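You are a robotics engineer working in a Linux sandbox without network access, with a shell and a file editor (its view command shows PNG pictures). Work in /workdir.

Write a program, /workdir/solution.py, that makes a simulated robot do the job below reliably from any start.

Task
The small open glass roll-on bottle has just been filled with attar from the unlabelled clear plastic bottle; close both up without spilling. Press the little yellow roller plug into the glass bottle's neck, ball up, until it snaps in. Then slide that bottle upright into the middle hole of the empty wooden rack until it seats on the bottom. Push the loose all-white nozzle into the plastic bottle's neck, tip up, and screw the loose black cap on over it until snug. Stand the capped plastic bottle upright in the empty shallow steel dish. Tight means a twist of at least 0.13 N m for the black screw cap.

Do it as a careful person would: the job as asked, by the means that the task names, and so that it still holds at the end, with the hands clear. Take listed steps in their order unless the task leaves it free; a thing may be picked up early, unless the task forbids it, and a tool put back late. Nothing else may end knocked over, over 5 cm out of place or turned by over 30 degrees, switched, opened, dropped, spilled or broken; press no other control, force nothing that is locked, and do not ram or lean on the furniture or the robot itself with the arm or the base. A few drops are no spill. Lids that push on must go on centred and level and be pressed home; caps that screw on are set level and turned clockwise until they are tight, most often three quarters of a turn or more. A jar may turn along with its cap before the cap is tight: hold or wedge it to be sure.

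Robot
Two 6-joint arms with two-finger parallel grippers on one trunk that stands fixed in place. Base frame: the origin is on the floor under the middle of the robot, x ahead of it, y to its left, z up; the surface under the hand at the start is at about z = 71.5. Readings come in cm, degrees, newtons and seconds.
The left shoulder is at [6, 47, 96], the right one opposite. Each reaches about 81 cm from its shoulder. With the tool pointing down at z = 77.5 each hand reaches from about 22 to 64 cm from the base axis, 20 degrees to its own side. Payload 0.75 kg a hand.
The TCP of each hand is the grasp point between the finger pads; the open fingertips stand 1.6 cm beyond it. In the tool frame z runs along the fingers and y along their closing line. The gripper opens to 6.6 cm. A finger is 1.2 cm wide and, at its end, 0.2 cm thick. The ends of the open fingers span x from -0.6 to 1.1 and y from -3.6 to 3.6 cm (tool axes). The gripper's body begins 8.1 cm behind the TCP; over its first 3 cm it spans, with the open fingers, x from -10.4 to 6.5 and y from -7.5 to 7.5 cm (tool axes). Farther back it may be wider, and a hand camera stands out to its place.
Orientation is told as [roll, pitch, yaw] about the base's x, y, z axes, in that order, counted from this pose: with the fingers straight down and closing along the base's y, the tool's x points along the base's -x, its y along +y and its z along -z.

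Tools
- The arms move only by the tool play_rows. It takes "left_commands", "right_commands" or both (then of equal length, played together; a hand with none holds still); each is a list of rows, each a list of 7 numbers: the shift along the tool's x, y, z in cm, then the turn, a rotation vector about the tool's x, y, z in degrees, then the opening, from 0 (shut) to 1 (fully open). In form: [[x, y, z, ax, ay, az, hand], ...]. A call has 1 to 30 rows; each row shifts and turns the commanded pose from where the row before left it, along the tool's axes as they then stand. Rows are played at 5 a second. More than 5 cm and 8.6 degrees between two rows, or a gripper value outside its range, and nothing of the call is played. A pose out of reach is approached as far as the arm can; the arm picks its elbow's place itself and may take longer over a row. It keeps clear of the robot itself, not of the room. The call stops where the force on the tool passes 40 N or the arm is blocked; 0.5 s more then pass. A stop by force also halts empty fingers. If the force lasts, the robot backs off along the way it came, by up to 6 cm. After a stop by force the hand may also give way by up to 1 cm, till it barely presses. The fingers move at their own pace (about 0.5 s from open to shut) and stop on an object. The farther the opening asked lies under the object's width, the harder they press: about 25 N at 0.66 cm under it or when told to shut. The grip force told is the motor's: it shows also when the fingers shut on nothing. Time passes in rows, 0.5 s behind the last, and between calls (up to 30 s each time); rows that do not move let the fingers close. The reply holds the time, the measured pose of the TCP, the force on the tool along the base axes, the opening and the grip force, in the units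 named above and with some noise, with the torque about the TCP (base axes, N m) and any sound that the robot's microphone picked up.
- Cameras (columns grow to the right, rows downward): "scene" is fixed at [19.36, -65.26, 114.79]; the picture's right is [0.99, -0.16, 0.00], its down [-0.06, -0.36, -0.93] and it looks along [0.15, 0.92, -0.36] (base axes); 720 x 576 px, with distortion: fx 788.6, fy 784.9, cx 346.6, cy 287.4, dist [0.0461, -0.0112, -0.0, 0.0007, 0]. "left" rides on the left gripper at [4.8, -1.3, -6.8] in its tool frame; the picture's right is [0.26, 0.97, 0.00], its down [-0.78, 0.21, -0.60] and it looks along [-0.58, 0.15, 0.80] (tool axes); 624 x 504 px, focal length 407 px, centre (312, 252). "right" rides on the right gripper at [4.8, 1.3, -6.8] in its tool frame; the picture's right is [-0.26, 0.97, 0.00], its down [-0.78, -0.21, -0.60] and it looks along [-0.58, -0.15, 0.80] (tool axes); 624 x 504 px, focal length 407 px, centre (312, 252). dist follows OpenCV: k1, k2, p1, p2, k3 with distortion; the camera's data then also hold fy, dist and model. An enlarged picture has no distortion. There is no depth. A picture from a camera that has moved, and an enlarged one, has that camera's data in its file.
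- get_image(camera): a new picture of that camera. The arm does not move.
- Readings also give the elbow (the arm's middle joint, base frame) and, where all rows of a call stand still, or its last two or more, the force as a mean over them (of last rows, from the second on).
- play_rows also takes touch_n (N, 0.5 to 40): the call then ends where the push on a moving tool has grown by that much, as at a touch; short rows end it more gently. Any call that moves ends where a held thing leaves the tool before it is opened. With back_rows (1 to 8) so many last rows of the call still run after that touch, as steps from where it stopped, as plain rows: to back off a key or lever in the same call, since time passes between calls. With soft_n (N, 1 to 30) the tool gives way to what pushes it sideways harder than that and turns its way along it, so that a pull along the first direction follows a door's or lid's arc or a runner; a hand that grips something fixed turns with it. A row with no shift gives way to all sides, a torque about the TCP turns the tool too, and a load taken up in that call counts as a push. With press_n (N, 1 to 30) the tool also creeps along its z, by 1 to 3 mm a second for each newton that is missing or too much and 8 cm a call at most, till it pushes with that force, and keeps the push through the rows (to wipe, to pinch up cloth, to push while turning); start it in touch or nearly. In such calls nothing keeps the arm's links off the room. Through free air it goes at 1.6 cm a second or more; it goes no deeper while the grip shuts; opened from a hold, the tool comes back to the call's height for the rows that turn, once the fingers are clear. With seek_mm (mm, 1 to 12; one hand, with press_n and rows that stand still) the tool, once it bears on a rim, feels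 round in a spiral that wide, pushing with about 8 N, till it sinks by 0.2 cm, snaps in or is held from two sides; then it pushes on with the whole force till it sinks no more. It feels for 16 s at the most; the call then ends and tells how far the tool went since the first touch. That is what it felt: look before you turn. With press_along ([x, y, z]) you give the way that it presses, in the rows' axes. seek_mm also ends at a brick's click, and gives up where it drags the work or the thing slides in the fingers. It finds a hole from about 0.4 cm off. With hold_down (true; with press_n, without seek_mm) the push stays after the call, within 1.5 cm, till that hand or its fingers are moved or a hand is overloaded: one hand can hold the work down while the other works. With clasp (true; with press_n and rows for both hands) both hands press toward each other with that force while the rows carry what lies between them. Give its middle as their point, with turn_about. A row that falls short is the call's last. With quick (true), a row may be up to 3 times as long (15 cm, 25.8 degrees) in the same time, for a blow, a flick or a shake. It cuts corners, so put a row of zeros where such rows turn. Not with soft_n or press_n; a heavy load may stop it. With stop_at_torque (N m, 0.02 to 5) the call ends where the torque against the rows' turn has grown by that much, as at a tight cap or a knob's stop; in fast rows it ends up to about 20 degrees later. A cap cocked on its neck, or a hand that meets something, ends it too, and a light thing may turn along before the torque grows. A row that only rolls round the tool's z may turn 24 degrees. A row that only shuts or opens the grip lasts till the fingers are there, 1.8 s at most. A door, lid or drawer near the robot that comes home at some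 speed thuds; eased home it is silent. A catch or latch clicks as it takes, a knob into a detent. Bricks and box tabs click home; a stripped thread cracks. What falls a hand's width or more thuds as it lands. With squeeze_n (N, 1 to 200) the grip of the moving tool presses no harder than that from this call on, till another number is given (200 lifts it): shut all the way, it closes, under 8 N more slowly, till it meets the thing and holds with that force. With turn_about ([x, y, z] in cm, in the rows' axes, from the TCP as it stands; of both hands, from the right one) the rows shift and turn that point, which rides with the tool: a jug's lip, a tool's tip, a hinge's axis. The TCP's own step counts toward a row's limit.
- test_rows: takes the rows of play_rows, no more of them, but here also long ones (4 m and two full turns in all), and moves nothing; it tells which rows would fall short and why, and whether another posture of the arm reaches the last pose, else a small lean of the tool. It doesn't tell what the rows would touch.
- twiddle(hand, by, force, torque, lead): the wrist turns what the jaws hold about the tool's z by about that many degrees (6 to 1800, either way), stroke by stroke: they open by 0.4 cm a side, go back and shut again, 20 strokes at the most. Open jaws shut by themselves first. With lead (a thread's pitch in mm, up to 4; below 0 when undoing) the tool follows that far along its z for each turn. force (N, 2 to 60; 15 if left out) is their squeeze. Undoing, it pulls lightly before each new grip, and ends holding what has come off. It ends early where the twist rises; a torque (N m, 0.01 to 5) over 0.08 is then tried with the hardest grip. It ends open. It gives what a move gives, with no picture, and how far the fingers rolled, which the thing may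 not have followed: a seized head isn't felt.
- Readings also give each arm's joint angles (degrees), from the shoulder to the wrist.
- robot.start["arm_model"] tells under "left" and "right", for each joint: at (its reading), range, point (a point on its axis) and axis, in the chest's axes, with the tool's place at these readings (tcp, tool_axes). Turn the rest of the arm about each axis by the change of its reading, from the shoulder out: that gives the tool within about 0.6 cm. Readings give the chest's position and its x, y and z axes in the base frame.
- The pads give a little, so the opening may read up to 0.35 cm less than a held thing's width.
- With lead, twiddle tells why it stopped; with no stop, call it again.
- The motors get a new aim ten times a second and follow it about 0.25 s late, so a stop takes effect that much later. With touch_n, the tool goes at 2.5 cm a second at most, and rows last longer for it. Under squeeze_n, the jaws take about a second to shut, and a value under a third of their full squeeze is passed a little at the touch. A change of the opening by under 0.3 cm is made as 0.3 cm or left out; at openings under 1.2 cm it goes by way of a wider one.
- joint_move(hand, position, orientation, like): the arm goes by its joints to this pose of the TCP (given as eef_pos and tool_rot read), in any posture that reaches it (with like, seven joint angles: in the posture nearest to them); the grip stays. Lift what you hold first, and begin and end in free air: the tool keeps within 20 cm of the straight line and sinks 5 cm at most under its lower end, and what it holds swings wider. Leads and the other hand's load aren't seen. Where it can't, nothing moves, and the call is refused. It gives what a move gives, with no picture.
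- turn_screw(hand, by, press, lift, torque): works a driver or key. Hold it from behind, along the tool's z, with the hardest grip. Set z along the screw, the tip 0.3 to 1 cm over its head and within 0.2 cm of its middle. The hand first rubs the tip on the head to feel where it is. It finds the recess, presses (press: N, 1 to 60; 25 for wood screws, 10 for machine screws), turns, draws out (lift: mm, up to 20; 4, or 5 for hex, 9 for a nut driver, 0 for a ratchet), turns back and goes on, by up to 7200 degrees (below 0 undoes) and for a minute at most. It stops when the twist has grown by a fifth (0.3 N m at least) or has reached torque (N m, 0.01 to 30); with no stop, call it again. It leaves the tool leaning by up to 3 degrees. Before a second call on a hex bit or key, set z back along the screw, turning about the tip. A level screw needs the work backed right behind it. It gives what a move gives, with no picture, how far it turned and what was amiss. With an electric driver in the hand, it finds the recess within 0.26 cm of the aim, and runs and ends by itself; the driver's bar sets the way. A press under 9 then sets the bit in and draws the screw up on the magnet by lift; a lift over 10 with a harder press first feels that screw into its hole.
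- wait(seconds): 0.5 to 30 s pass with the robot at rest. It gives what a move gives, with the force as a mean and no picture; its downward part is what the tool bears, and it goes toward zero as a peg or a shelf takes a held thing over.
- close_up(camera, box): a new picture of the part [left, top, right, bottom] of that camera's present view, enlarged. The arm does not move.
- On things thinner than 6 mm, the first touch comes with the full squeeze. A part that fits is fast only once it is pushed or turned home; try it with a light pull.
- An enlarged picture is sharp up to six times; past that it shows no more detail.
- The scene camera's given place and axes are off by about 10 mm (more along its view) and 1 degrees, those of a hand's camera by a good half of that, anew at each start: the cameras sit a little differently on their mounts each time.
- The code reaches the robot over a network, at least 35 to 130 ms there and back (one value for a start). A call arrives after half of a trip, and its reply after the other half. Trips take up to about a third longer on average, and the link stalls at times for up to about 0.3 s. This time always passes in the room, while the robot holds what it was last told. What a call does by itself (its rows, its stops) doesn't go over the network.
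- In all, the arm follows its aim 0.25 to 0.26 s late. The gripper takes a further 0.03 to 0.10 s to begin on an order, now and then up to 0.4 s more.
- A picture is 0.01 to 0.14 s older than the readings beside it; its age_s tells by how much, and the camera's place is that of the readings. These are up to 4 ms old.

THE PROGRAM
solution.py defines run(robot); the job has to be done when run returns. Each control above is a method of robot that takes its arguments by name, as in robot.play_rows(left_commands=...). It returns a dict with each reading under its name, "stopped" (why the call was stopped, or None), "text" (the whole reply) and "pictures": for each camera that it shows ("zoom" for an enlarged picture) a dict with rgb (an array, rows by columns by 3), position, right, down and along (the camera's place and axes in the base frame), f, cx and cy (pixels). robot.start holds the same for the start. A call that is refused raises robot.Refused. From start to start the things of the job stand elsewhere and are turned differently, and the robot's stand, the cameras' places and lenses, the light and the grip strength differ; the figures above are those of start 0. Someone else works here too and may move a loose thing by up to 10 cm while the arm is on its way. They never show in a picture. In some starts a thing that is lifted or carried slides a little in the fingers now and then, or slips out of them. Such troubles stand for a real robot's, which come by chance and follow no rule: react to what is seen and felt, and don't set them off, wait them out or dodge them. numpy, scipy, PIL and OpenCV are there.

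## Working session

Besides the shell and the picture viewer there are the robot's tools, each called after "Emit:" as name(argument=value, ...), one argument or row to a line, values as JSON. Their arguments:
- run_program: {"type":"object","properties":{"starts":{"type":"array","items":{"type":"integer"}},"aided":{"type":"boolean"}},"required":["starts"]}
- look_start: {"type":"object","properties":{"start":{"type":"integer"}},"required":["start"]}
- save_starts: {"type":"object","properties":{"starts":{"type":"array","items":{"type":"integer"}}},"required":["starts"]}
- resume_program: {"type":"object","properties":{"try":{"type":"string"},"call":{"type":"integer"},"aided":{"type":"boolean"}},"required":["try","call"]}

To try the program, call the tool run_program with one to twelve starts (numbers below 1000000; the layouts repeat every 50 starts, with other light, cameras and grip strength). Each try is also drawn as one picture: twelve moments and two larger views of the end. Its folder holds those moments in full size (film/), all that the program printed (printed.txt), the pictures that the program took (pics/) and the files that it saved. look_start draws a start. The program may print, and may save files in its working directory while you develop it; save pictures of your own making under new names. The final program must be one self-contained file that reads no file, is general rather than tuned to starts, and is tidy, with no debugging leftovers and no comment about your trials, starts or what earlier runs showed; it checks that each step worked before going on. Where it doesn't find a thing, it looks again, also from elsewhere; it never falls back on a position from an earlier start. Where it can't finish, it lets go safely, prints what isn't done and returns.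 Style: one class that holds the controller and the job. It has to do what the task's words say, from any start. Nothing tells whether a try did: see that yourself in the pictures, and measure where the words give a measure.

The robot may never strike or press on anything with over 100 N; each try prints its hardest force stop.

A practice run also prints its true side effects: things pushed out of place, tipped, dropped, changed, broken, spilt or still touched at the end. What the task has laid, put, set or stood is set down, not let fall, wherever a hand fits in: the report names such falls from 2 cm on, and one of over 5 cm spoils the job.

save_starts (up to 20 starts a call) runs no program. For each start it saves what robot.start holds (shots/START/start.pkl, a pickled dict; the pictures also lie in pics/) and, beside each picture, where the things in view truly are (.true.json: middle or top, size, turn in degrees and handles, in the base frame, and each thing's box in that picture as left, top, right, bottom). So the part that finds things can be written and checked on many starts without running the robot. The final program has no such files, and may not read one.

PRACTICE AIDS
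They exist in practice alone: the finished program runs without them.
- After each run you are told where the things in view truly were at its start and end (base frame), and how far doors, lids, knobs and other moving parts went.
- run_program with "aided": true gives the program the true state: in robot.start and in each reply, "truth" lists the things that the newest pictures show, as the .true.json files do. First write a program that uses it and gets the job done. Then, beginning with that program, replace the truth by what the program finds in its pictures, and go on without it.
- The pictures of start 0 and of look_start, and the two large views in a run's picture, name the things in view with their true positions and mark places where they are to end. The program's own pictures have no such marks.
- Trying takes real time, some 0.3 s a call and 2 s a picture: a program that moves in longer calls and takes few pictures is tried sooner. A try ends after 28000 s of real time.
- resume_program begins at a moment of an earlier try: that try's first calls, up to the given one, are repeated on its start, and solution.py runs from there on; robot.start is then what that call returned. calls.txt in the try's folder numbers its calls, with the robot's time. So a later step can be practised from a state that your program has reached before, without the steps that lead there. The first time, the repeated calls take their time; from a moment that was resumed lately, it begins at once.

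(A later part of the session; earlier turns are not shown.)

```bash
cd /workdir; cmp solution.py dev/final_v1.py && echo same; wc -l solution.py; ls runs | tail -30; cat runs/059_start1109/printed.txt | head -50; ls runs/059_start1109/pics | tail -40
```

```text
same
1450 solution.py
057_start438
057_start440
057_start443
057_start444
057_start448
057_start449
058_start1000
058_start1003
058_start1008
058_start1014
058_start1017
058_start1020
058_start1026
058_start1028
058_start1035
058_start1039
058_start1042
058_start1046
059_start1104
059_start1109
059_start1111
059_start1112
059_start1115
059_start1116
059_start1118
059_start1124
059_start1132
059_start1141
059_start1145
059_start1147
Trouble: the glass bottle slipped from the fingers.
Trouble: the nozzle wasn't gripped properly.
Trouble: the nozzle isn't to be seen.
Trouble: the nozzle isn't to be seen.
Trouble: the nozzle isn't to be seen.
Trouble: the nozzle isn't to be seen.
Not done: pressing the nozzle in, screwing the cap on, tightening the cap, standing the bottle in the dish.
831_right.json
831_right.png
836_right.json
836_right.png
840_right.json
840_right.png
844_right.json
844_right.png
848_right.json
848_right.png
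852_right.json
852_right.png
856_right.json
856_right.png
860_right.json
860_right.png
864_right.json
864_right.png
871_left.json
871_left.png
875_left.json
875_left.png
880_left.json
880_left.png
884_left.json
884_left.png
888_left.json
888_left.png
892_left.json
892_left.png
896_left.json
896_left.png
900_left.json
900_left.png
904_left.json
904_left.png
908_left.json
908_left.png
912_left.json
912_left.png
```

```bash
cd /workdir; cat src/p5_handling.py
```

```text
    # ------------------------------------------------------------ planning

    def gaps(self, points, ignore):
        """How far points are beside and above each pillar of the things, the robot's shelf and the table's back."""
        solid = np.vstack([pillars(thing) for thing in self.things if thing.foot is not None and thing not in ignore]
                          + [[SHELF[0] - 1e3, 0, SHELF[1], 1e3], [self.back + 1e3, 0, TABLE + BACK[1], 1e3]])
        aside = np.linalg.norm(points[:, None, :2] - solid[:, :2], axis=-1) - solid[:, 3]
        return aside, points[:, None, 2] - solid[:, 2]

    def thing_room(self, thing, foot):
        aside, above = self.gaps(foot[None], [thing])
        return np.maximum(aside - thing.profile[0][0], above).min()

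    def hand_room(self, point, axes, opening, ignore):
        """The room round a hand whose fingertips are at this point."""
        finger = FINGER_BALLS + [0, opening / 2, 0, 0]
        balls = np.vstack([finger, finger * [1, -1, 1, 1], BODY_BALLS])
        aside, above = np.maximum(self.gaps(point + (balls[:, :3] - TIP) @ axes.T, ignore), 0)
        return (np.hypot(aside, above) - balls[:, 3:]).min()

    def on_wood(self, arm, point, axes):
        """Whether the camera sees the table, not the floor, behind a point that is just below the fingertips."""
        ray = axes @ (TIP - arm.eye) - UP * 1.2
        return point[0] - ray[0] / ray[2] * (point[2] - TABLE) > self.edge + 0.5

    def stance(self, arm, thing, foot, ignore=(), lean=0.0, sway=0.0):
        """The tool's axes that hold a thing at a place with most room to spare, and to sway in; None if none do."""
        point, choices = foot + UP * thing.grip, []
        for turn in np.arange(-135, 136, 15) * DEG:
            axes = attitude(bearing(arm, point) + turn, lean)
            if np.linalg.norm(point + axes @ (WRIST - TIP) - arm.shoulder) < REACH:
                room = min(self.hand_room(point, rotation(UP * angle) @ axes, opening_for(thing), [thing, *ignore])
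                           for angle in {-sway, 0.0, sway})
                cost = 0.3 * abs(turn) - min(room, 2.0) - 1.5 * self.on_wood(arm, point, axes)
                choices += [(cost, axes)] * int(room > 0.3)
        for _, axes in sorted(choices, key=lambda choice: choice[0]):
            if at_ease(arm, posture(arm, point, axes, TIP), 11 * DEG):
                return axes
        return None

    def route(self, thing, start, goal, ignore=()):
        """The arm, and its axes at both ends, that can take a thing from place to place with the least lean."""
        for lean in np.array([0, 10, 15, 20, 25, 30, 35]) * DEG:
            for arm in sorted(self.arms, key=lambda arm: apart(arm.shoulder, goal)):
                last = self.stance(arm, thing, goal, ignore, lean)
                first = None if last is None else self.stance(arm, thing, start, ignore, lean)
                if first is not None and line(arm, posture(arm, start + UP * thing.grip, first, TIP),
                                              goal + UP * thing.grip, last, TIP, 5, 9 * DEG) is not None:
                    return arm, first, last
        return None

    def takes(self, arm, bottle, foot, part):
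        """The tool's axes that put a part on a bottle at this place, with a good view of it; None if none do."""
        axes = self.stance(arm, part, foot + UP * part.seat, [bottle], sway=TWIST.max())
        return axes if axes is not None and self.on_wood(arm, foot + UP * bottle.rim, axes) else None

    def can_steady(self, bottle, foot):
        """Whether the left hand can hold a bottle at this place from the side, with the right one over it."""
        body, back, axes = side_grip(foot)
        return apart(self.right.shoulder, foot) < REACH - 0.6 and apart(self.left.shoulder, foot) < REACH + 5 and all(
            self.hand_room(body + back * way, axes, FULL_OPENING, [bottle, self.nozzle, self.cap]) > 0.3
            for way in (-1, 3, 7))

    def free_places(self, thing):
        """Places with room round them and well within reach, the best first."""
        places = [over(place, 0) for place in PLAN[::5, ::5].reshape(-1, 2)
                  if max(SHELF[0] + 9, self.edge + 3) < place[0] < self.back - 12.5 and abs(place[1]) < 25]
        rooms = [self.thing_room(thing, place) for place in places]
        costs = [apart(place, thing.foot) - 3 * min(room, 4) - 2 * min(place[0] - SHELF[0], 11)
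                 for place, room in zip(places, rooms)]
        return [places[i] for i in np.argsort(costs) if rooms[i] > 1.5]

    def fits(self, arm, part, foot, axes, room=0.6):
        """Whether the hand can hold a part at a place with these axes."""
        point = foot + UP * part.grip
        return (np.linalg.norm(point + axes @ (WRIST - TIP) - arm.shoulder) < REACH
                and self.hand_room(point, axes, opening_for(part), [part]) > room
                and at_ease(arm, posture(arm, point, axes, TIP), 11 * DEG))

    def turning_places(self, arm, part):
        """Places, each with a yaw, where the hand can lean from side to side with a part; the roomy ones first."""
        for room, place in itertools.product((2.5, 0.8), self.free_places(part)):
            for yaw in bearing(arm, place) + np.array([90, -90]) * DEG:
                if all(self.fits(arm, part, place, attitude(yaw, lean), room) for lean in LEANS):
                    yield place, yaw

    def turning(self, part):
        """How to take a fallen part across its axis and lean the hand over so that the part's top comes up: the arm,
        its axes, the place and yaw at which to do it, and the last lean. None if there is no way."""
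        sites = {arm.name: list(itertools.islice(self.turning_places(arm, part), 30)) for arm in self.arms}
        headings = [heading(part.axis)] if part.axis[2] > -0.95 else np.arange(0, 360, 15) * DEG
        for loss in np.array([0, 12, 40, 60, 80]) * DEG:
            grips = ((0, LEANS[0] + loss, LEANS[1]), (np.pi, LEANS[1] - loss, LEANS[0]))
            for arm, along, (flip, lean, last) in itertools.product(self.arms, headings, grips):
                first = attitude(along + flip, lean)
                if self.fits(arm, part, part.foot, first):
                    joints = posture(arm, over(part.foot, 2), first, TIP)
                    for place, yaw in sites[arm.name]:
                        if line(arm, joints, over(place, 2), attitude(yaw, lean), TIP, 5, 9 * DEG) is not None:
                            return arm, first, place, yaw, last if loss < 20 * DEG else lean
        return None

    # ------------------------------------------------------------ handling

    def approach(self, arm, point, axes, tip):
        """Come down the last bit to a pose, beginning squarely over it."""
        self.move(arm, point + UP * 0.9, axes, tip, pace=1.5)
        self.settle(arm, point + UP * 0.8, axes, tip, 0.1, 0.3, tries=4)
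        self.move(arm, point + UP * 0.15, axes, tip, pace=0.5)
        self.settle(arm, point, axes, tip, 0.09, 0.08, relax=True)
        if np.linalg.norm(self.pose(arm, tip)[0] - point) > 0.4:
            raise Trouble(f"the {arm.name} hand doesn't get into position")

    def pick(self, arm, thing, axes, tip=TIP):
        """Look at a thing from above and from near by, and grip it where it stands."""
        if axes is None:
            raise Trouble(f"there is no room for the hand at the {thing.name}")
        watch = upright(thing) and self.on_wood(arm, over(thing.foot, top_of(thing)), axes)
        if upright(thing) and not watch:
            self.inspect(arm, thing)
        self.park(self.other(arm))
        height = max(CRUISE, top_of(thing) + 5)
        self.travel(arm, over(thing.foot - axes[:, 2] * (height - top_of(thing)) * watch, height), axes, tip)
        self.grip(arm, opening_for(thing))
        if watch:
            self.measure(arm, thing, 1.2)
        self.move(arm, over(thing.foot, top_of(thing) + 1.2), axes, tip, pace=2)
        if watch:
            self.measure(arm, thing, 0.3)
        self.approach(arm, thing.foot + UP * thing.grip, axes, tip)
        if watch and abs(lean_of(axes)) < 5 * DEG:
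            self.spot(arm, thing, 0.2)
            self.settle(arm, thing.foot + UP * thing.grip, axes, tip, 0.13, 0.08, relax=True)
        arm.origin = thing.foot, axes
        self.take(arm, thing)

    def take(self, arm, thing):
        """Shut the jaws on a thing, and note where it lies in them."""
        if thing is self.nozzle and upright(thing):  # The fingertips rest on its flange, or it would swing.
            self.grip(arm, 1.3)
            self.play(arm, [self.aim(arm, thing.foot + UP * thing.rim, TIP, 0.2)] * 3)
            self.ease(arm)
        self.grip(arm, 0.0)
        self.rest()
        tcp, axes = self.pose(arm, np.zeros(3))
        arm.load, arm.hold = thing, axes.T @ (thing.foot - tcp) * [1, 0, 1]
        if not self.holds(arm) or apart(self.pose(arm)[0], thing.foot) > 0.8:
            self.release(arm)
            raise Trouble(f"the {thing.name} wasn't gripped properly")

    def let_go(self, arm):
        """Stop pressing and open the jaws."""
        self.ease(arm)
        self.grip(arm, opening_for(arm.load))
        arm.load = None

    def release(self, arm):
        thing, (foot, axes) = arm.load, self.pose(arm, arm.hold)
        self.let_go(arm)
        self.move(arm, foot + UP * (height_of(thing) - thing.grip + 1.5), axes, arm.hold, pace=1)

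    def holds(self, arm):
        return arm.load is not None and abs(self.width(arm) - arm.load.width) < 0.3

    def check_hold(self, arm):
        if arm.load is not None and not self.holds(arm):
            raise Trouble(f"the {arm.load.name} slipped from the fingers")

    def headroom(self, arm, foot, axes):
        """The least height at which the load and the hand are clear of everything at a place."""
        thing = arm.load
        for height in np.arange(LOW, CRUISE - 1.5, 0.5):
            if self.thing_room(thing, over(foot, height)) > 1 and self.hand_room(
                    over(foot, height) + axes @ (TIP - arm.hold), axes, thing.width, [thing]) > 0.8:
                return height
        return CRUISE - 1.5

    def haul(self, arm, goal, axes, above=LOW):
        """Take the load to a height over a goal: low as far as the way is free, then no higher than it needs."""
        path = line(arm, arm.joints, over(goal, arm.load.foot[2] - TABLE), axes, arm.hold, 1.0)
        poses = [tool_pose(arm, joints, arm.hold) for joints in ([] if path is None else path)]
        needs = np.array([self.headroom(arm, *pose) for pose in poses] or [CRUISE - 1.5])
        free = np.argmax(needs > LOW) - 2
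        if free > 2:
            self.travel(arm, over(poses[free][0], LOW), poses[free][1], arm.hold, LOW)
        self.travel(arm, over(goal, above), axes, arm.hold, max(above, *needs))
        self.check_hold(arm)

    def lower(self, arm, foot, axes):
        """Lower the load step by step till it stands. Returns how far above the place it has come to rest."""
        if arm.load.foot[2] > foot[2] + LOW + 0.6:
            self.move(arm, foot + UP * LOW, axes, arm.hold, pace=0.8)
        stalls, left = 0, arm.load.foot[2] - foot[2]
        while stalls < 2 and left > 0.1 and self.holds(arm):
            self.play(arm, [self.aim(arm, foot + UP * left, arm.hold, min(left + 0.2, 0.45) + 0.35 * stalls)] * 2)
            stalls = stalls + 1 if arm.load.foot[2] - foot[2] > left - 0.12 else 0
            left = arm.load.foot[2] - foot[2]
        return left

    def set_down(self, arm, foot, axes, leeway=np.inf):
        thing = arm.load
        if self.lower(arm, foot, axes) > leeway:
            raise Trouble(f"the {thing.name} doesn't come down")
        self.release(arm)
        thing.foot[2] = foot[2]

    def bring(self, thing, suits):
        """Unless its own place suits, stand a thing at one that does, and that still would a little aside."""
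        if suits(thing.foot):
            return
        for goal in self.free_places(thing):
            if all(suits(goal + [x, y, 0]) for x, y in ((0, 0), (0.5, 0.5), (0.5, -0.5), (-0.7, 0))):
                route = self.route(thing, thing.foot, goal)
                if route is not None:
                    arm, first, last = route
                    self.pick(arm, thing, first)
                    self.haul(arm, goal, last)
                    self.set_down(arm, goal, last)
                    return
        raise Trouble(f"the {thing.name} can't be brought to a place that suits")

    def stand_up(self, part):
        """Stand a part that has fallen over upright again, by a quarter turn at a time."""
        for _ in range(7):
            if upright(part):
                return
            way = self.turning(part)
            if way is None:
                self.make_room(part)
                continue
            arm, first, place, yaw, lean = way
            axes, last = attitude(yaw, lean_of(first)), attitude(yaw, lean)
            self.pick(arm, part, first)
            self.haul(arm, place, axes, LOW + 0.5)
            middle = arm.hold + axes.T @ lying(part, part.axis)[1]
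            tilt = np.arccos(part.axis[2]) - abs(lean - lean_of(first))
            self.move(arm, self.pose(arm, middle)[0], last, middle)
            arm.hold = middle - last.T @ lying(part, np.array([np.sin(tilt), 0, np.cos(tilt)]))[1]
            arm.origin = place, last
            self.rest()
            self.set_down(arm, place, last)
            self.grip(arm, FULL_OPENING)
            self.tell_pose([self.overlook(arm, place, yaw / DEG - turn * np.sign(yaw - bearing(arm, place)), 0, 23)
                            for turn in (0, 90, 180)], part)
        raise Trouble(f"the {part.name} can't be stood up")

    def make_room(self, part):
        """Move the bottles away from a part that the hand can't get at."""
        for bottle in (self.glass, self.plastic):
            if bottle in self.loose:
                self.bring(bottle, lambda foot: apart(foot, part.foot) > 9)

    def fetch(self, thing, stand):
        """Take a bottle to just over the rack or the dish. Returns the arm and its axes."""
        goal = stand.foot + UP * stand.floor
        self.bring(thing, lambda foot: self.route(thing, foot, goal, [stand]) is not None)
        route = self.route(thing, thing.foot, goal, [stand])
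        if route is None:
            raise Trouble(f"the {stand.name} is out of reach")
        arm, first, last = route
        self.inspect(arm, stand)
        self.pick(arm, thing, first)
        self.haul(arm, stand.foot, last, height_of(stand) + LOW)
        return arm, last

    def enter(self, arm, bottle, axes, depth):
        """Bring the load beside a bottle's mouth, look at that from near by, and get the load into it by this depth."""
        part, level = arm.load, height_of(bottle)
        for _ in range(4):
            self.haul(arm, bottle.foot - (1.0 + part.profile[0][0]) * axes[:, 0], axes, level + LOW)
            self.measure(arm, bottle, 0.9)
            self.move(arm, over(bottle.foot, level + 0.9), axes, arm.hold, pace=1)
            sunk = self.twist_in(arm, over(bottle.foot, bottle.rim), depth, TWIST)
            if not self.holds(arm) or CAUGHT < sunk < depth:
                self.regrip(arm, bottle, 0.0, [bottle.rim - 0.75, bottle.rim])
                sunk = TABLE + bottle.rim - part.foot[2]
            if sunk >= depth:
                return
            if part is self.cap:
                self.roll(arm, 40 * DEG)  # Its thread may have caught, and would lift the bottle.
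        raise Trouble(f"the {part.name} doesn't go into place on the {bottle.name}")

    def twist_in(self, arm, mouth, depth, turns):
        """Rest the load on a mouth and twist it to and fro, farther and farther to the sides while it doesn't sink
        in by this depth. Each aim makes up for the misses so far. Returns how far the load has sunk."""
        sunk, lead = -0.05, np.zeros(3)
        for count in range(-2, 7):
            if not self.holds(arm) or sunk >= depth:
                break
            searching = sunk < CAUGHT
            place = mouth + (0.08 + 0.02 * count) * CIRCLE[6 * count % len(CIRCLE)] * (count > 1 and searching)
            if count < 0:
                self.play(arm, [self.aim(arm, place - UP * 0.3 * count, arm.hold, 0)] * 2)
                continue
            self.play(arm, [self.aim(arm, place + lead - UP * sunk, arm.hold, 0.4, turn=turn) for turn in turns])
            sunk = max(sunk, mouth[2] - arm.load.foot[2])
            lead[:2] = np.clip(lead + 0.6 * (place - arm.load.foot), -0.3, 0.3)[:2] * searching
        return sunk

    def press_in(self, arm, part, bottle):
        """Take a push-fit part, set it into a bottle's neck and press harder and harder till it snaps in."""
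        axes = self.takes(arm, bottle, bottle.foot, part)
        if axes is None:
            raise Trouble(f"there is no room for the hand over the {bottle.name}")
        self.pick(arm, part, self.stance(arm, part, part.foot))
        snaps = self.snaps
        self.enter(arm, bottle, axes, CAUGHT + 0.05)
        for _ in range(4):
            for force in (4, 8, 11, 14, 17, 20):
                left = arm.load.foot[2] - TABLE - part.seat
                if self.snaps > snaps or not self.holds(arm) or force > 8 and left > 0.45:
                    break
                if left < -0.6:
                    raise Trouble(f"the {part.name} has missed the neck")
                command = self.aim(arm, np.r_[bottle.foot[:2], arm.load.foot[2]], arm.hold, 0.2, force)
                self.play(arm, [(arm.command + command) / 2, command, command])
            if self.snaps > snaps:
                self.join(bottle, part)
                self.release(arm)
                return
            self.regrip(arm, bottle, 0.0, [part.seat + 0.1])
        self.release(arm)
        raise Trouble(f"the {part.name} didn't snap in")

    def join(self, bottle, part):
        crown(bottle, part)
        self.things.remove(part)
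        self.loose.remove(part)

    def regrip(self, arm, bottle, angle, levels=()):
        """Let go of a part on its bottle, so that it rights itself, and take it again with the wrist turned.
        Given levels at which it may stand, look for it in between."""
        thing = arm.load
        self.let_go(arm)
        if levels:
            outward = wrap(bearing(arm, thing.foot) - yaw_of(self.pose(arm)[1])) if thing is self.cap else 0.0
            self.roll(arm, outward)  # The cap shows best with the table behind it.
            self.measure(arm, thing, 0.8, levels)
            bottle.foot, angle = over(thing.foot, 0), angle - outward
        self.roll(arm, angle)
        self.settle(arm, thing.foot + UP * thing.grip, attitude(yaw_of(self.pose(arm)[1])), SPINDLE, 0.08, 0.2)
        self.take(arm, thing)

    def swing(self, axes):
        """Turn the left hand between upright and sideways, by its joints, somewhere in the open."""
        for place in ((28, 32), (28, 42), (30, 22), (24, 28)):
            if self.anchor(self.left, posture(self.left, over(place, 22), axes, PADS)):
                return
        raise Trouble("the left hand can't be turned over")

    def steady(self, bottle):
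        """Hold a bottle's body from the side with the left hand."""
        arm, (body, back, axes) = self.left, side_grip(bottle.foot)
        self.grip(arm, FULL_OPENING)
        self.swing(axes)
        self.move(arm, body + 9 * back + 4 * UP, axes, PADS, pace=2)
        self.move(arm, body + 6 * back + 0.3 * UP, axes, PADS, pace=1)
        self.move(arm, body, axes, PADS, pace=1)
        self.settle(arm, body, axes, PADS, 0.15, 0.2)
        self.grip(arm, 0.0, squeeze=20)
        self.rest(1)
        if abs(self.width(arm) - 2 * bottle.profile[0][0]) > 0.7:
            raise Trouble(f"the {bottle.name} wasn't gripped properly")

    def stand_off(self):
        """Open the left hand, draw it back from the bottle and turn it upright again."""
        arm, (point, axes) = self.left, self.pose(self.left, PADS)
        self.grip(arm, FULL_OPENING)
        self.move(arm, point + 7 * side_grip(point)[1] + 0.5 * UP, axes, PADS, pace=1)
        self.move(arm, over([29, 28], 22), axes, PADS, pace=2)
        self.swing(attitude(0))
```

```bash
cd /workdir; cat src/p6_job.py
```

```text
    # ------------------------------------------------------------ the job

    def ready(self, part):
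        """The arm that is nearest to a small part, once the part stands where that arm can take it upright."""
        self.stand_up(part)
        arm = min(self.arms, key=lambda arm: apart(arm.shoulder, part.foot))
        if self.stance(arm, part, part.foot) is None:
            self.make_room(part)
        self.bring(part, lambda foot: self.stance(arm, part, foot) is not None)
        return arm

    def plug_glass(self):
        """Press the roller plug into the glass bottle, which is first moved if the hand can't work over it."""
        arm = self.ready(self.plug)
        self.bring(self.glass, lambda foot: self.takes(arm, self.glass, foot, self.plug) is not None)
        self.press_in(arm, self.plug, self.glass)

    def rack_glass(self):
        """Lower the glass bottle into the middle hole till it stands, and look that it is there."""
        rack, glass, arm = self.rack, self.glass, self.left
        if apart(glass.foot, rack.foot) > 0.8:
            arm, axes = self.fetch(glass, rack)
            if self.twist_in(arm, holes(rack)[2], 0.6, TWIST / 3) < 0.6 or not self.holds(arm):
                raise Trouble("the glass bottle doesn't go into the rack")
            self.set_down(arm, rack.foot + UP * rack.floor, axes)
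        glass.foot[2] = TABLE + rack.floor
        self.inspect(arm, glass)
        self.inspect(arm, rack)
        if apart(glass.foot, rack.foot) > 0.8:
            raise Trouble("the glass bottle isn't seated in the rack")
        self.loose = [thing for thing in self.loose if thing not in (glass, rack)]

    def fit_nozzle(self):
        """Press the nozzle into the plastic bottle, at a place where both hands can get at that."""
        arm, bottle = self.ready(self.nozzle), self.plastic
        self.bring(bottle, lambda foot: self.can_steady(bottle, foot)
                   and self.takes(arm, bottle, foot, self.nozzle) is not None)
        self.press_in(arm, self.nozzle, bottle)

    def screw_cap(self):
        """Set the cap on and run it down with one hand, pressing so that the table holds the bottle."""
        cap, bottle = self.cap, self.plastic
        if cap not in self.loose:
            return
        arm = self.ready(cap)
        self.bring(bottle, lambda foot: self.can_steady(bottle, foot) and apart(arm.shoulder, foot) < REACH)
        self.pick(arm, cap, self.stance(arm, cap, cap.foot), SPINDLE)
        self.enter(arm, bottle, attitude(bearing(arm, bottle.foot) + 125 * DEG), 0.6)
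        self.join(bottle, cap)
        for stroke, force in enumerate((3, 5)):
            if stroke:
                self.regrip(arm, bottle, 280 * DEG, [cap.seat + 0.15])
            for _ in range(4):
                place = np.r_[bottle.foot[:2], arm.load.foot[2]]
                self.roll(arm, -70 * DEG, self.aim(arm, place, arm.hold, 0.25, force))
        self.release(arm)
        bottle.foot = over(cap.foot, 0)

    def tighten_cap(self):
        """Hold the bottle with the left hand while the right one turns the cap tight."""
        arm, bottle = self.right, self.plastic
        self.bring(bottle, lambda foot: self.can_steady(bottle, foot))
        self.pick(arm, bottle, attitude(135 * DEG), SPINDLE)
        self.steady(bottle)
        twists = [0.0]
        while np.mean(twists[-2:]) < TIGHT:
            if len(twists) > 160:
                raise Trouble("the cap doesn't get tight")
            if len(twists) % 13 == 0:
                self.regrip(arm, bottle, 135 * DEG - yaw_of(self.pose(arm)[1]))
            self.roll(arm, -3 * DEG)
            twists.append(self.twist(arm))
        self.ease(arm)
        self.stand_off()
        self.release(arm)
        bottle.foot[2] = TABLE

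    def dish_plastic(self):
        """Stand the plastic bottle in the dish, and look that it is there."""
        dish, bottle, arm = self.dish, self.plastic, self.right
        if apart(bottle.foot, dish.foot) > 1.5:
            arm, axes = self.fetch(bottle, dish)
            self.set_down(arm, dish.foot + UP * dish.floor, axes, 0.9)
        bottle.foot[2] = TABLE + dish.floor
        self.inspect(arm, bottle)
        self.inspect(arm, dish)
        if apart(bottle.foot, dish.foot) > 1.5:
            raise Trouble("the plastic bottle doesn't stand in the dish")

    def clear_hands(self):
        """Put back what a hand still carries, and bring both hands upright and up from the table."""
        if lean_of(self.pose(self.left)[1]) > 60 * DEG:
            self.stand_off()
        for arm in self.arms:
            if arm.load in self.loose and self.width(arm) > 0.2:
                self.haul(arm, *arm.origin)
                self.set_down(arm, *arm.origin)
            elif arm.load is not None:
                self.release(arm)
            self.rise(arm, CRUISE)

    def attempt(self, step, afresh):
        """Do a step; after a trouble, look at everything anew and try again. Returns the trouble that remains."""
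        trouble = None
        for _ in range(5):
            try:
                if afresh or trouble:
                    self.clear_hands()
                    self.survey()
                step()
                return None
            except (Trouble, self.robot.Refused) as error:
                trouble = error
                print(f"Trouble: {trouble}.")
        return trouble

    def work(self):
        """Do the steps in their order as far as they succeed, and leave the hands clear."""
        steps = [(self.plug_glass, "pressing the roller plug in"), (self.rack_glass, "racking the glass bottle"),
                 (self.fit_nozzle, "pressing the nozzle in"), (self.screw_cap, "screwing the cap on"),
                 (self.tighten_cap, "tightening the cap"), (self.dish_plastic, "standing the bottle in the dish")]
        for number, (step, _) in enumerate(steps):
            if self.attempt(step, afresh=number == 0):
                print("Not done:", ", ".join(text for _, text in steps[number:]) + ".")
                break
        for action in (self.clear_hands, lambda: self.park(self.right), lambda: self.park(self.left)):
            try:
                action()
            except (Trouble, self.robot.Refused) as error:
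                print(f"The hands may not be clear: {error}.")


def run(robot):
    AttarJob(robot).work()
```

```bash
cd /workdir; cat src/p3_control.py; cat src/p4_looking.py
```

```text
# ---------------------------------------------------------------- the controller

# Views of a survey: the place looked at (from the rack), yaw and lean in degrees, the camera's height.
OUTLOOKS = {
    "right": [((-7, -12), 90, 0, 26), ((-10, -18), 0, 0, 28), ((-10, -20), -45, 0, 24), ((-7, -8), 50, 20, 26),
              ((-12, -12), 150, 0, 26), ((-18, -28), 40, -10, 30), ((-20, -12), 80, 0, 30), ((-20, -24), 120, 10, 26),
              ((-26, -26), 10, 0, 28), ((-27, -14), 35, 0, 28), ((0, 0), 40, 25, 28), ((-2, 0), 90, 10, 32)],
    "left": [((-5, -3), -45, -5, 34), ((-4, 2), -90, 0, 24), ((-7, 0), 0, 0, 28), ((-8, 2), 50, 0, 24),
             ((-6, 0), -45, 20, 26), ((-10, 0), -150, 0, 26), ((-20, -14), -70, 0, 32), ((-20, 0), -20, -10, 30),
             ((-20, -4), -120, 10, 26), ((-26, -10), -20, 0, 28), ((-27, 2), -35, 0, 28)],
}
# The hand as balls (x, y, z, radius) in the tool frame: a finger with y counted from its pad, and the rest,
# which takes in the camera's line of sight.
FINGER_BALLS = np.array([[0.3, 0.1, 1.2, 0.6], [0.15, 0.5, 0, 1.0], [0, 1.1, -1.5, 1.4], [0, 1.2, -3.0, 1.8],
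                         [0, 1.0, -4.8, 2.5]])
BODY_BALLS = np.array([[x, y, -8.7, 2.1] for x in (-1.4, 1.4) for y in (-6.2, -3.1, 0, 3.1, 6.2)] + [
    [4.9, 1.3, -7.2, 2.4], [4.9, -1.3, -7.2, 2.4], [-4.5, 0, -11, 2.8], [-8.3, 0, -11, 2.8], [2.6, 0, -2.5, 0.8],
    [1.4, 0, 0, 0.5]])
SHELF = (17.8, 89.0)  # the arms keep off the robot's own shelf up to this x and z
BACK = (4.5, 6.5)  # and off what stands at the back: from this far behind the rack on, up to this height
LEANS = np.array([-40, 45]) * DEG  # how far the hand can lean back and forward with its fingertips on the table
TWIST = np.array([7, 14, 21, 14, 7, 0, -7, -14, -21, -14, -7, 0]) * DEG
CAUGHT = 0.3  # a part that has sunk so far into a mouth can't slide off it
TIGHT = 0.35  # N m as the wrist reads it: the 0.13 that is asked, the joint's friction and a margin


class Trouble(Exception):
    """A step that can't be finished."""


class AttarJob:
    """Controller of both arms, and the job done with them."""

    def __init__(self, robot):
        self.robot, self.reply = robot, robot.start
        self.left, self.right = make_arm(robot.start, "left"), make_arm(robot.start, "right")
        self.arms = (self.right, self.left)
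        self.things = [make_thing(name) for name in SHAPES]
        self.rack, self.dish, self.plug, self.nozzle, self.cap, self.plastic, self.glass = self.things
        self.loose = list(self.things)  # what is still to be looked for on the table
        self.edge = self.back = None  # the x of the table's front edge, and of the end of the working space
        self.shifts = itertools.cycle([(0, 0), (-2, -3), (1, 3), (-2, 3), (1, -3)])  # of one survey after another
        self.snaps = 0  # how many the microphone has heard

    # ------------------------------------------------------------ moving

    def read(self, reply):
        self.reply, self.snaps = reply, self.snaps + ("snap" in reply["text"])
        for arm in self.arms:
            axes = Rotation.from_euler("xyz", reply[arm.name + "_tool_rot"], degrees=True).as_matrix() @ DOWN
            guess = np.array(reply[arm.name + "_joint angles"])[JOINTS] * DEG
            arm.joints = solve(arm, np.array(reply[arm.name + "_eef_pos"]), axes, guess)[0]
            if arm.load is not None:
                arm.load.foot = self.pose(arm, arm.hold)[0]

    def rest(self, seconds=0.5):
        self.read(self.robot.wait(seconds=seconds))

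    def other(self, arm):
        return self.left if arm is self.right else self.right

    def width(self, arm):
        return self.reply[arm.name + "_grip_width"]

    def twist(self, arm):
        """The torque with which the wrist turns clockwise."""
        return -chain(arm, arm.joints)[1][:, 2] @ self.reply[arm.name + "_moment"]

    def pose(self, arm, tip=TIP):
        return tool_pose(arm, arm.joints, tip)

    def play(self, arm, commands, **options):
        """Send joint commands as rows. Returns whether all of them were played."""
        rows, (point, axes) = [], chain(arm, arm.command)[:2]
        for command in commands:
            goal, goal_axes = chain(arm, command)[:2]
            turn = rotation_vector(axes.T @ goal_axes)
            count = int(max(np.linalg.norm(goal - point) / 4.5, np.linalg.norm(turn) / (8.3 * DEG))) + 1
            for _ in range(count):
                rows.append(np.r_[axes.T @ (goal - point) / count, turn / count / DEG, arm.opening / FULL_OPENING])
                axes = axes @ rotation(turn / count)
            point = goal
        for first in range(0, len(rows), 30):
            part = np.array(rows[first:first + 30]).tolist()
            self.read(self.robot.play_rows(**{arm.name + "_commands": part}, **options))
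            if self.reply["stopped"] or "out of reach" in self.reply["text"]:
                arm.command, arm.lag = arm.joints.copy(), LAG.copy()
                return False
        arm.command = commands[-1].copy()
        return True

    def anchor(self, arm, joints=None):
        """Command joints outright, in free air; by default the present ones, as rows only add up, and drift."""
        command = (arm.joints if joints is None else joints) + LAG
        point, axes = chain(arm, command)[:2]
        angles = Rotation.from_matrix(axes @ DOWN.T).as_euler("xyz", degrees=True)
        try:
            self.read(self.robot.joint_move(hand=arm.name, position=point.tolist(), orientation=angles.tolist(),
                                            like=np.insert(command / DEG, 2, 0).tolist()))
        except self.robot.Refused:
            return False
        arm.command, arm.lag = arm.joints.copy() if self.reply["stopped"] else command, LAG.copy()
        return not self.reply["stopped"]

    def move(self, arm, point, axes=None, tip=TIP, pace=3.5):
        """Take the tip along a straight line, so many cm a row, leading each joint by its friction."""
        path = line(arm, arm.joints, point, self.pose(arm)[1] if axes is None else axes, tip, pace)
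        if path is None:
            raise Trouble(f"the {arm.name} hand can't reach {np.round(point).tolist()}")
        leads = arm.lag + SLACK * np.clip(np.diff(path, axis=0) / 1e-3, -1, 1)
        commands = list(path[1:] + leads)
        if self.play(arm, commands + commands[-1:] * (len(commands) > 2)):
            arm.lag += 0.6 * (arm.command - arm.joints - leads[-1])
        elif self.reply["stopped"] or np.linalg.norm(self.pose(arm, tip)[0] - point) > 3:
            self.check_hold(arm)
            raise Trouble(f"the {arm.name} hand was stopped on its way")

    def nudge(self, arm, step):
        """Turn some joints a little, and keep the others stuck where they are."""
        moving = np.abs(step) > 1e-6
        still = np.clip(arm.command - arm.joints - arm.lag, -0.6 * SLACK, 0.6 * SLACK)
        lead = arm.lag + np.where(moving, np.sign(step) * SLACK, still)
        if self.play(arm, [arm.joints + step + lead]):
            arm.lag += np.where(moving, 0.6 * (arm.command - arm.joints - lead), 0)

    def settle(self, arm, point, axes, tip=TIP, across=0.05, height=0.1, tries=14, relax=False):
        """Creep up to a pose with as few joints as possible. Relaxed, no joint is left at the edge of its friction,
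        where it would creep on."""
        scale, relaxed = 1 / np.array([across, across, height] + [1.5 * DEG] * 3), False
        for left in range(tries, -1, -1):
            now, turn = self.pose(arm, tip)
            miss = np.r_[point - now, rotation_vector(axes @ turn.T)] * scale
            there = np.hypot(*miss[:2]) < 1 and abs(miss[2]) < 1 and np.linalg.norm(miss[3:]) < 1
            if there and (relaxed or not relax) or not (left or relax):
                return
            if self.reply[arm.name + "_wrist_force"][2] > 20:
                raise Trouble(f"the {arm.name} hand bears on something")
            relaxed = there or not left
            if relaxed:
                self.play(arm, [arm.joints + arm.lag])
                continue
            slopes, choices = jacobian(arm, arm.joints, tip) * scale[:, None], []
            for chosen in itertools.product((0, 1), repeat=6):
                step = np.linalg.lstsq(slopes * chosen, miss, rcond=None)[0] * chosen
                cost = np.sum((slopes @ step - miss) ** 2) + 0.25 * np.sum((slopes * chosen * JERK) ** 2)
                choices.append((cost if any(chosen) else np.inf, step))
            self.nudge(arm, min(choices, key=lambda choice: choice[0])[1])

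    def ease(self, arm):
        """Stay in place and stop pressing."""
        self.play(arm, [arm.joints + arm.lag] * 2)

    def grip(self, arm, opening, squeeze=200):
        arm.opening = opening
        self.play(arm, [arm.command], squeeze_n=squeeze)
        return self.width(arm)

    def aim(self, arm, place, tip, sink, force=0.0, turn=0.0):
        """The joint command that brings the tip to a place near by, with the wrist turned, and bears down there:
        toward a point so many cm lower, and with about this force more. The stiff base and elbow stay as they are."""
        joints = arm.joints + np.eye(6)[5] * turn * np.sign(arm.spindles[5, 2])
        slopes, free = jacobian(arm, joints, tip), [1, 3, 4]
        joints[free] += np.linalg.solve(slopes[:3, free], place - tool_pose(arm, joints, tip)[0])
        joints[1] -= sink / slopes[2, 1]
        lead = np.clip(slopes[2] / -10, -1, 1) * np.where(np.arange(6) == 1, 1, min(force / 6, 1))
        return joints + arm.lag + SLACK * lead - slopes[2] * force / 100 / STIFFNESS

    def roll(self, arm, angle, command=None, step=8 * DEG, **options):
        """Turn the wrist alone, counter-clockwise as seen from above."""
        command = arm.command if command is None else command
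        turns = np.linspace(0, angle, int(abs(angle) / step) + 2) * np.sign(arm.spindles[5, 2])
        return self.play(arm, [command + np.eye(6)[5] * turn for turn in turns], **options)

    def rise(self, arm, height, tip=TIP):
        """See to it that the tip is at least this high over the table."""
        for _ in range(3):
            start = self.pose(arm, tip)[0]
            if start[2] < TABLE + height - 0.4:
                self.move(arm, over(start, height), tip=tip, pace=1.5)

    def travel(self, arm, point, axes, tip=TIP, height=CRUISE):
        """Rise to cruising height, cross over and come down to a pose."""
        pace = 3.5 if arm.load is None else 1.5
        self.rise(arm, height, tip)
        self.move(arm, np.r_[point[:2], max(point[2], TABLE + height)], axes, tip, pace)
        if arm.load is None:
            self.anchor(arm)
        if point[2] < TABLE + height:
            self.move(arm, point, axes, tip, min(pace, 2))

    def park(self, arm):
        point = over([28, 42 * arm.side], 24)
        if apart(self.pose(arm)[0], point) > 3:
            self.travel(arm, point, attitude(0))

    # ------------------------------------------------------------ looking

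    def snapshot(self, arm, point=None, span=None):
        """A picture from the hand at rest; given a point, an enlarged one of so many cm round it."""
        self.rest()
        if point is None:
            picture = self.robot.get_image(camera=arm.name)["pictures"][arm.name]
        else:
            eye, axes = camera_pose(arm, arm.joints, arm.errors)
            ray = (point - eye) @ axes
            half = np.clip(span / 2 * arm.lens[0] / np.linalg.norm(ray) / arm.size[1], 1 / 12, 1 / 2) * arm.size
            middle = np.clip(arm.lens[1:] + arm.lens[0] * ray[:2] / ray[2], half, arm.size - half)
            box = np.rint(np.r_[middle - half, middle + half]).astype(int).tolist()
            picture = self.robot.close_up(camera=arm.name, box=box)["pictures"]["zoom"]
        arm.joints = solve(arm, chain(arm, arm.joints)[0], camera_axes(picture) @ arm.sight.T, arm.joints)[0]
        return make_view(arm, picture, self.width(arm))

    def overlook(self, arm, place, yaw, lean, height):
        """A picture of a place on the table, with the camera at this height over it. Angles in degrees."""
        axes = attitude(yaw * DEG, lean * DEG)
        ray = axes @ arm.sight @ [0, -0.22, 1]
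        eye = over(place, 0) + ray * height / ray[2]
        wrist = eye + axes @ (WRIST - arm.eye) - arm.shoulder
        eye[:2] -= wrist[:2] * max(0.0, 1 - np.sqrt(STRETCH ** 2 - wrist[2] ** 2) / np.hypot(*wrist[:2]))
        self.travel(arm, np.maximum(eye + axes @ (TIP - arm.eye), [SHELF[0] + 0.5, -np.inf, 0]), axes)
        return self.snapshot(arm)

    def find_rack(self, arm):
        """Look from one side after another till the rack's holes show."""
        for place, yaw in (((46, 4), 45), ((46, 8), 90), ((50, 8), 0), ((42, 14), 70), ((42, -10), 20)):
            view = self.overlook(arm, place, yaw, 0, 33)
            middles = find_holes(view, self.rack)
            if middles is not None:
                self.rack.foot, self.rack.yaw = over(middles[2], 0), heading(middles[-1] - middles[0])
                return view
        raise Trouble("the rack isn't to be seen")

    def survey(self):
        """Look over the table with both hands, each time from other places, and find what is on it.
        Before anything is taken, calibrate too."""
        views, untouched, shift = [], all(arm.origin is None for arm in self.arms), next(self.shifts)
        for arm, other in (self.arms, self.arms[::-1]):
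            self.park(other)
            self.grip(arm, FULL_OPENING)
            if not views and self.rack in self.loose:
                views.append(self.find_rack(arm))
            views += [self.overlook(arm, self.rack.foot[:2] + offset + shift, *pose)
                      for offset, *pose in OUTLOOKS[arm.name]]
        if untouched:
            self.learn_errors(views)
            self.edge, self.back = find_edge(views), self.rack.foot[0] + BACK[0]
        elif self.rack in self.loose:
            self.place_rack(views)
        self.take_stock(views, [thing for thing in self.loose if thing is not self.rack])
        for thing in self.loose:
            if thing.foot is None:
                raise Trouble(f"the {thing.name} isn't to be seen")
        for part in self.loose:
            if part.looks and not untouched:
                self.tell_pose(views, part)

    def take_stock(self, views, things):
        """Find one thing after another, leaving out those found. A bottle may stand in the rack or the dish."""
        known = [self.rack]
        for thing in things:
            stands = [self.rack, self.dish] if thing in (self.glass, self.plastic) else []
            thing.foot = find_thing(views, thing, [other for other in known if other not in stands])
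            known += [thing] * (thing.foot is not None)
        return known

    def tell_pose(self, views, part):
        others = [thing for thing in self.things if thing is not part and apart(thing.foot, part.foot) > 4]
        lay(part, *fit_pose(views, part, others))

    def learn_errors(self, views):
        """Calibrate on the rack's holes and the fingers, then on the opaque things as well."""
        own_views = [[view for view in views if view.arm is arm] for arm in self.arms]
        for view in views:
            view.arm.errors = np.zeros(len(ERRORS))
            middles = find_holes(refresh(view), self.rack)
            if middles is not None:
                sight_holes(view, self.rack, middles, 0.5)
        for own in own_views:
            sight_fingers(own, 1.3)
        calibrate(self.arms, views, [self.rack])
        marks = self.take_stock(views, [self.dish, self.plug, self.nozzle, self.cap])
        for reach in (1.2, 0.4):
            for view in views:
                view.sightings.clear()
                sight_holes(view, self.rack, holes(self.rack), reach)
                for thing in marks[1:]:
                    outline = ring_outline(view, thing.rings, thing.foot)
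                    sight(view, thing.name, mark_of(thing), thing.foot + mark_of(thing), outline, reach)
            for own in own_views:
                sight_fingers(own, 0.3)
            miss = calibrate(self.arms, views, marks)
        if miss > 1.0 or min(sum(len(view.sightings) for view in own) for own in own_views) < 30:
            raise Trouble("the pictures don't agree on where the arms are")

    def spot(self, arm, thing, reach, levels=()):
        """Correct a thing's place by up to so many cm, and choose among levels at which it may stand, from an
        enlarged picture. Returns whether it shows there."""
        view = self.snapshot(arm, thing.foot + mark_of(thing), 2 * (thing.rings[0][0] + reach) + 1.5)
        view.clear = cover(view, [other for other in self.things if top_of(other) > top_of(thing) + 1
                                  and apart(view.eye, other.foot) < apart(view.eye, thing.foot) + 2.5])
        feet = [over(thing.foot, level) for level in levels] or [thing.foot]
        foot, fit, share = max((fit_rings(view, thing, foot, reach) for foot in feet), key=lambda found: found[1])
        if fit < 0.3 or share < 0.2:
            return False
        thing.foot = foot
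        return True

    def measure(self, arm, thing, reach, levels=()):
        if not self.spot(arm, thing, reach, levels):
            raise Trouble(f"the {thing.name} isn't where it was")

    def inspect(self, arm, thing):
        """Look from above whether a thing still stands where it stood."""
        self.park(self.other(arm))
        self.grip(arm, FULL_OPENING)
        view = self.overlook(arm, thing.foot, bearing(arm, thing.foot) / DEG, 0, 26)
        if thing is self.rack:
            self.place_rack([view], 0.2)
        else:
            self.measure(arm, thing, 1.2)

    def place_rack(self, views, tolerance=0.0):
        """Correct the rack's place by those of its holes that show in these views."""
        feet = []
        for view in views:
            sight_holes(view, self.rack, holes(self.rack), 0.7)
            feet += [trace_back(view, pixel, TABLE + offset[2]) - rotation(UP * self.rack.yaw) @ offset
                     for _, offset, pixel in view.sightings]
        if len(feet) < 2:
            raise Trouble("the rack isn't where it was")
        if apart(np.median(feet, axis=0), self.rack.foot) > tolerance:
            self.rack.foot = np.median(feet, axis=0)
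```

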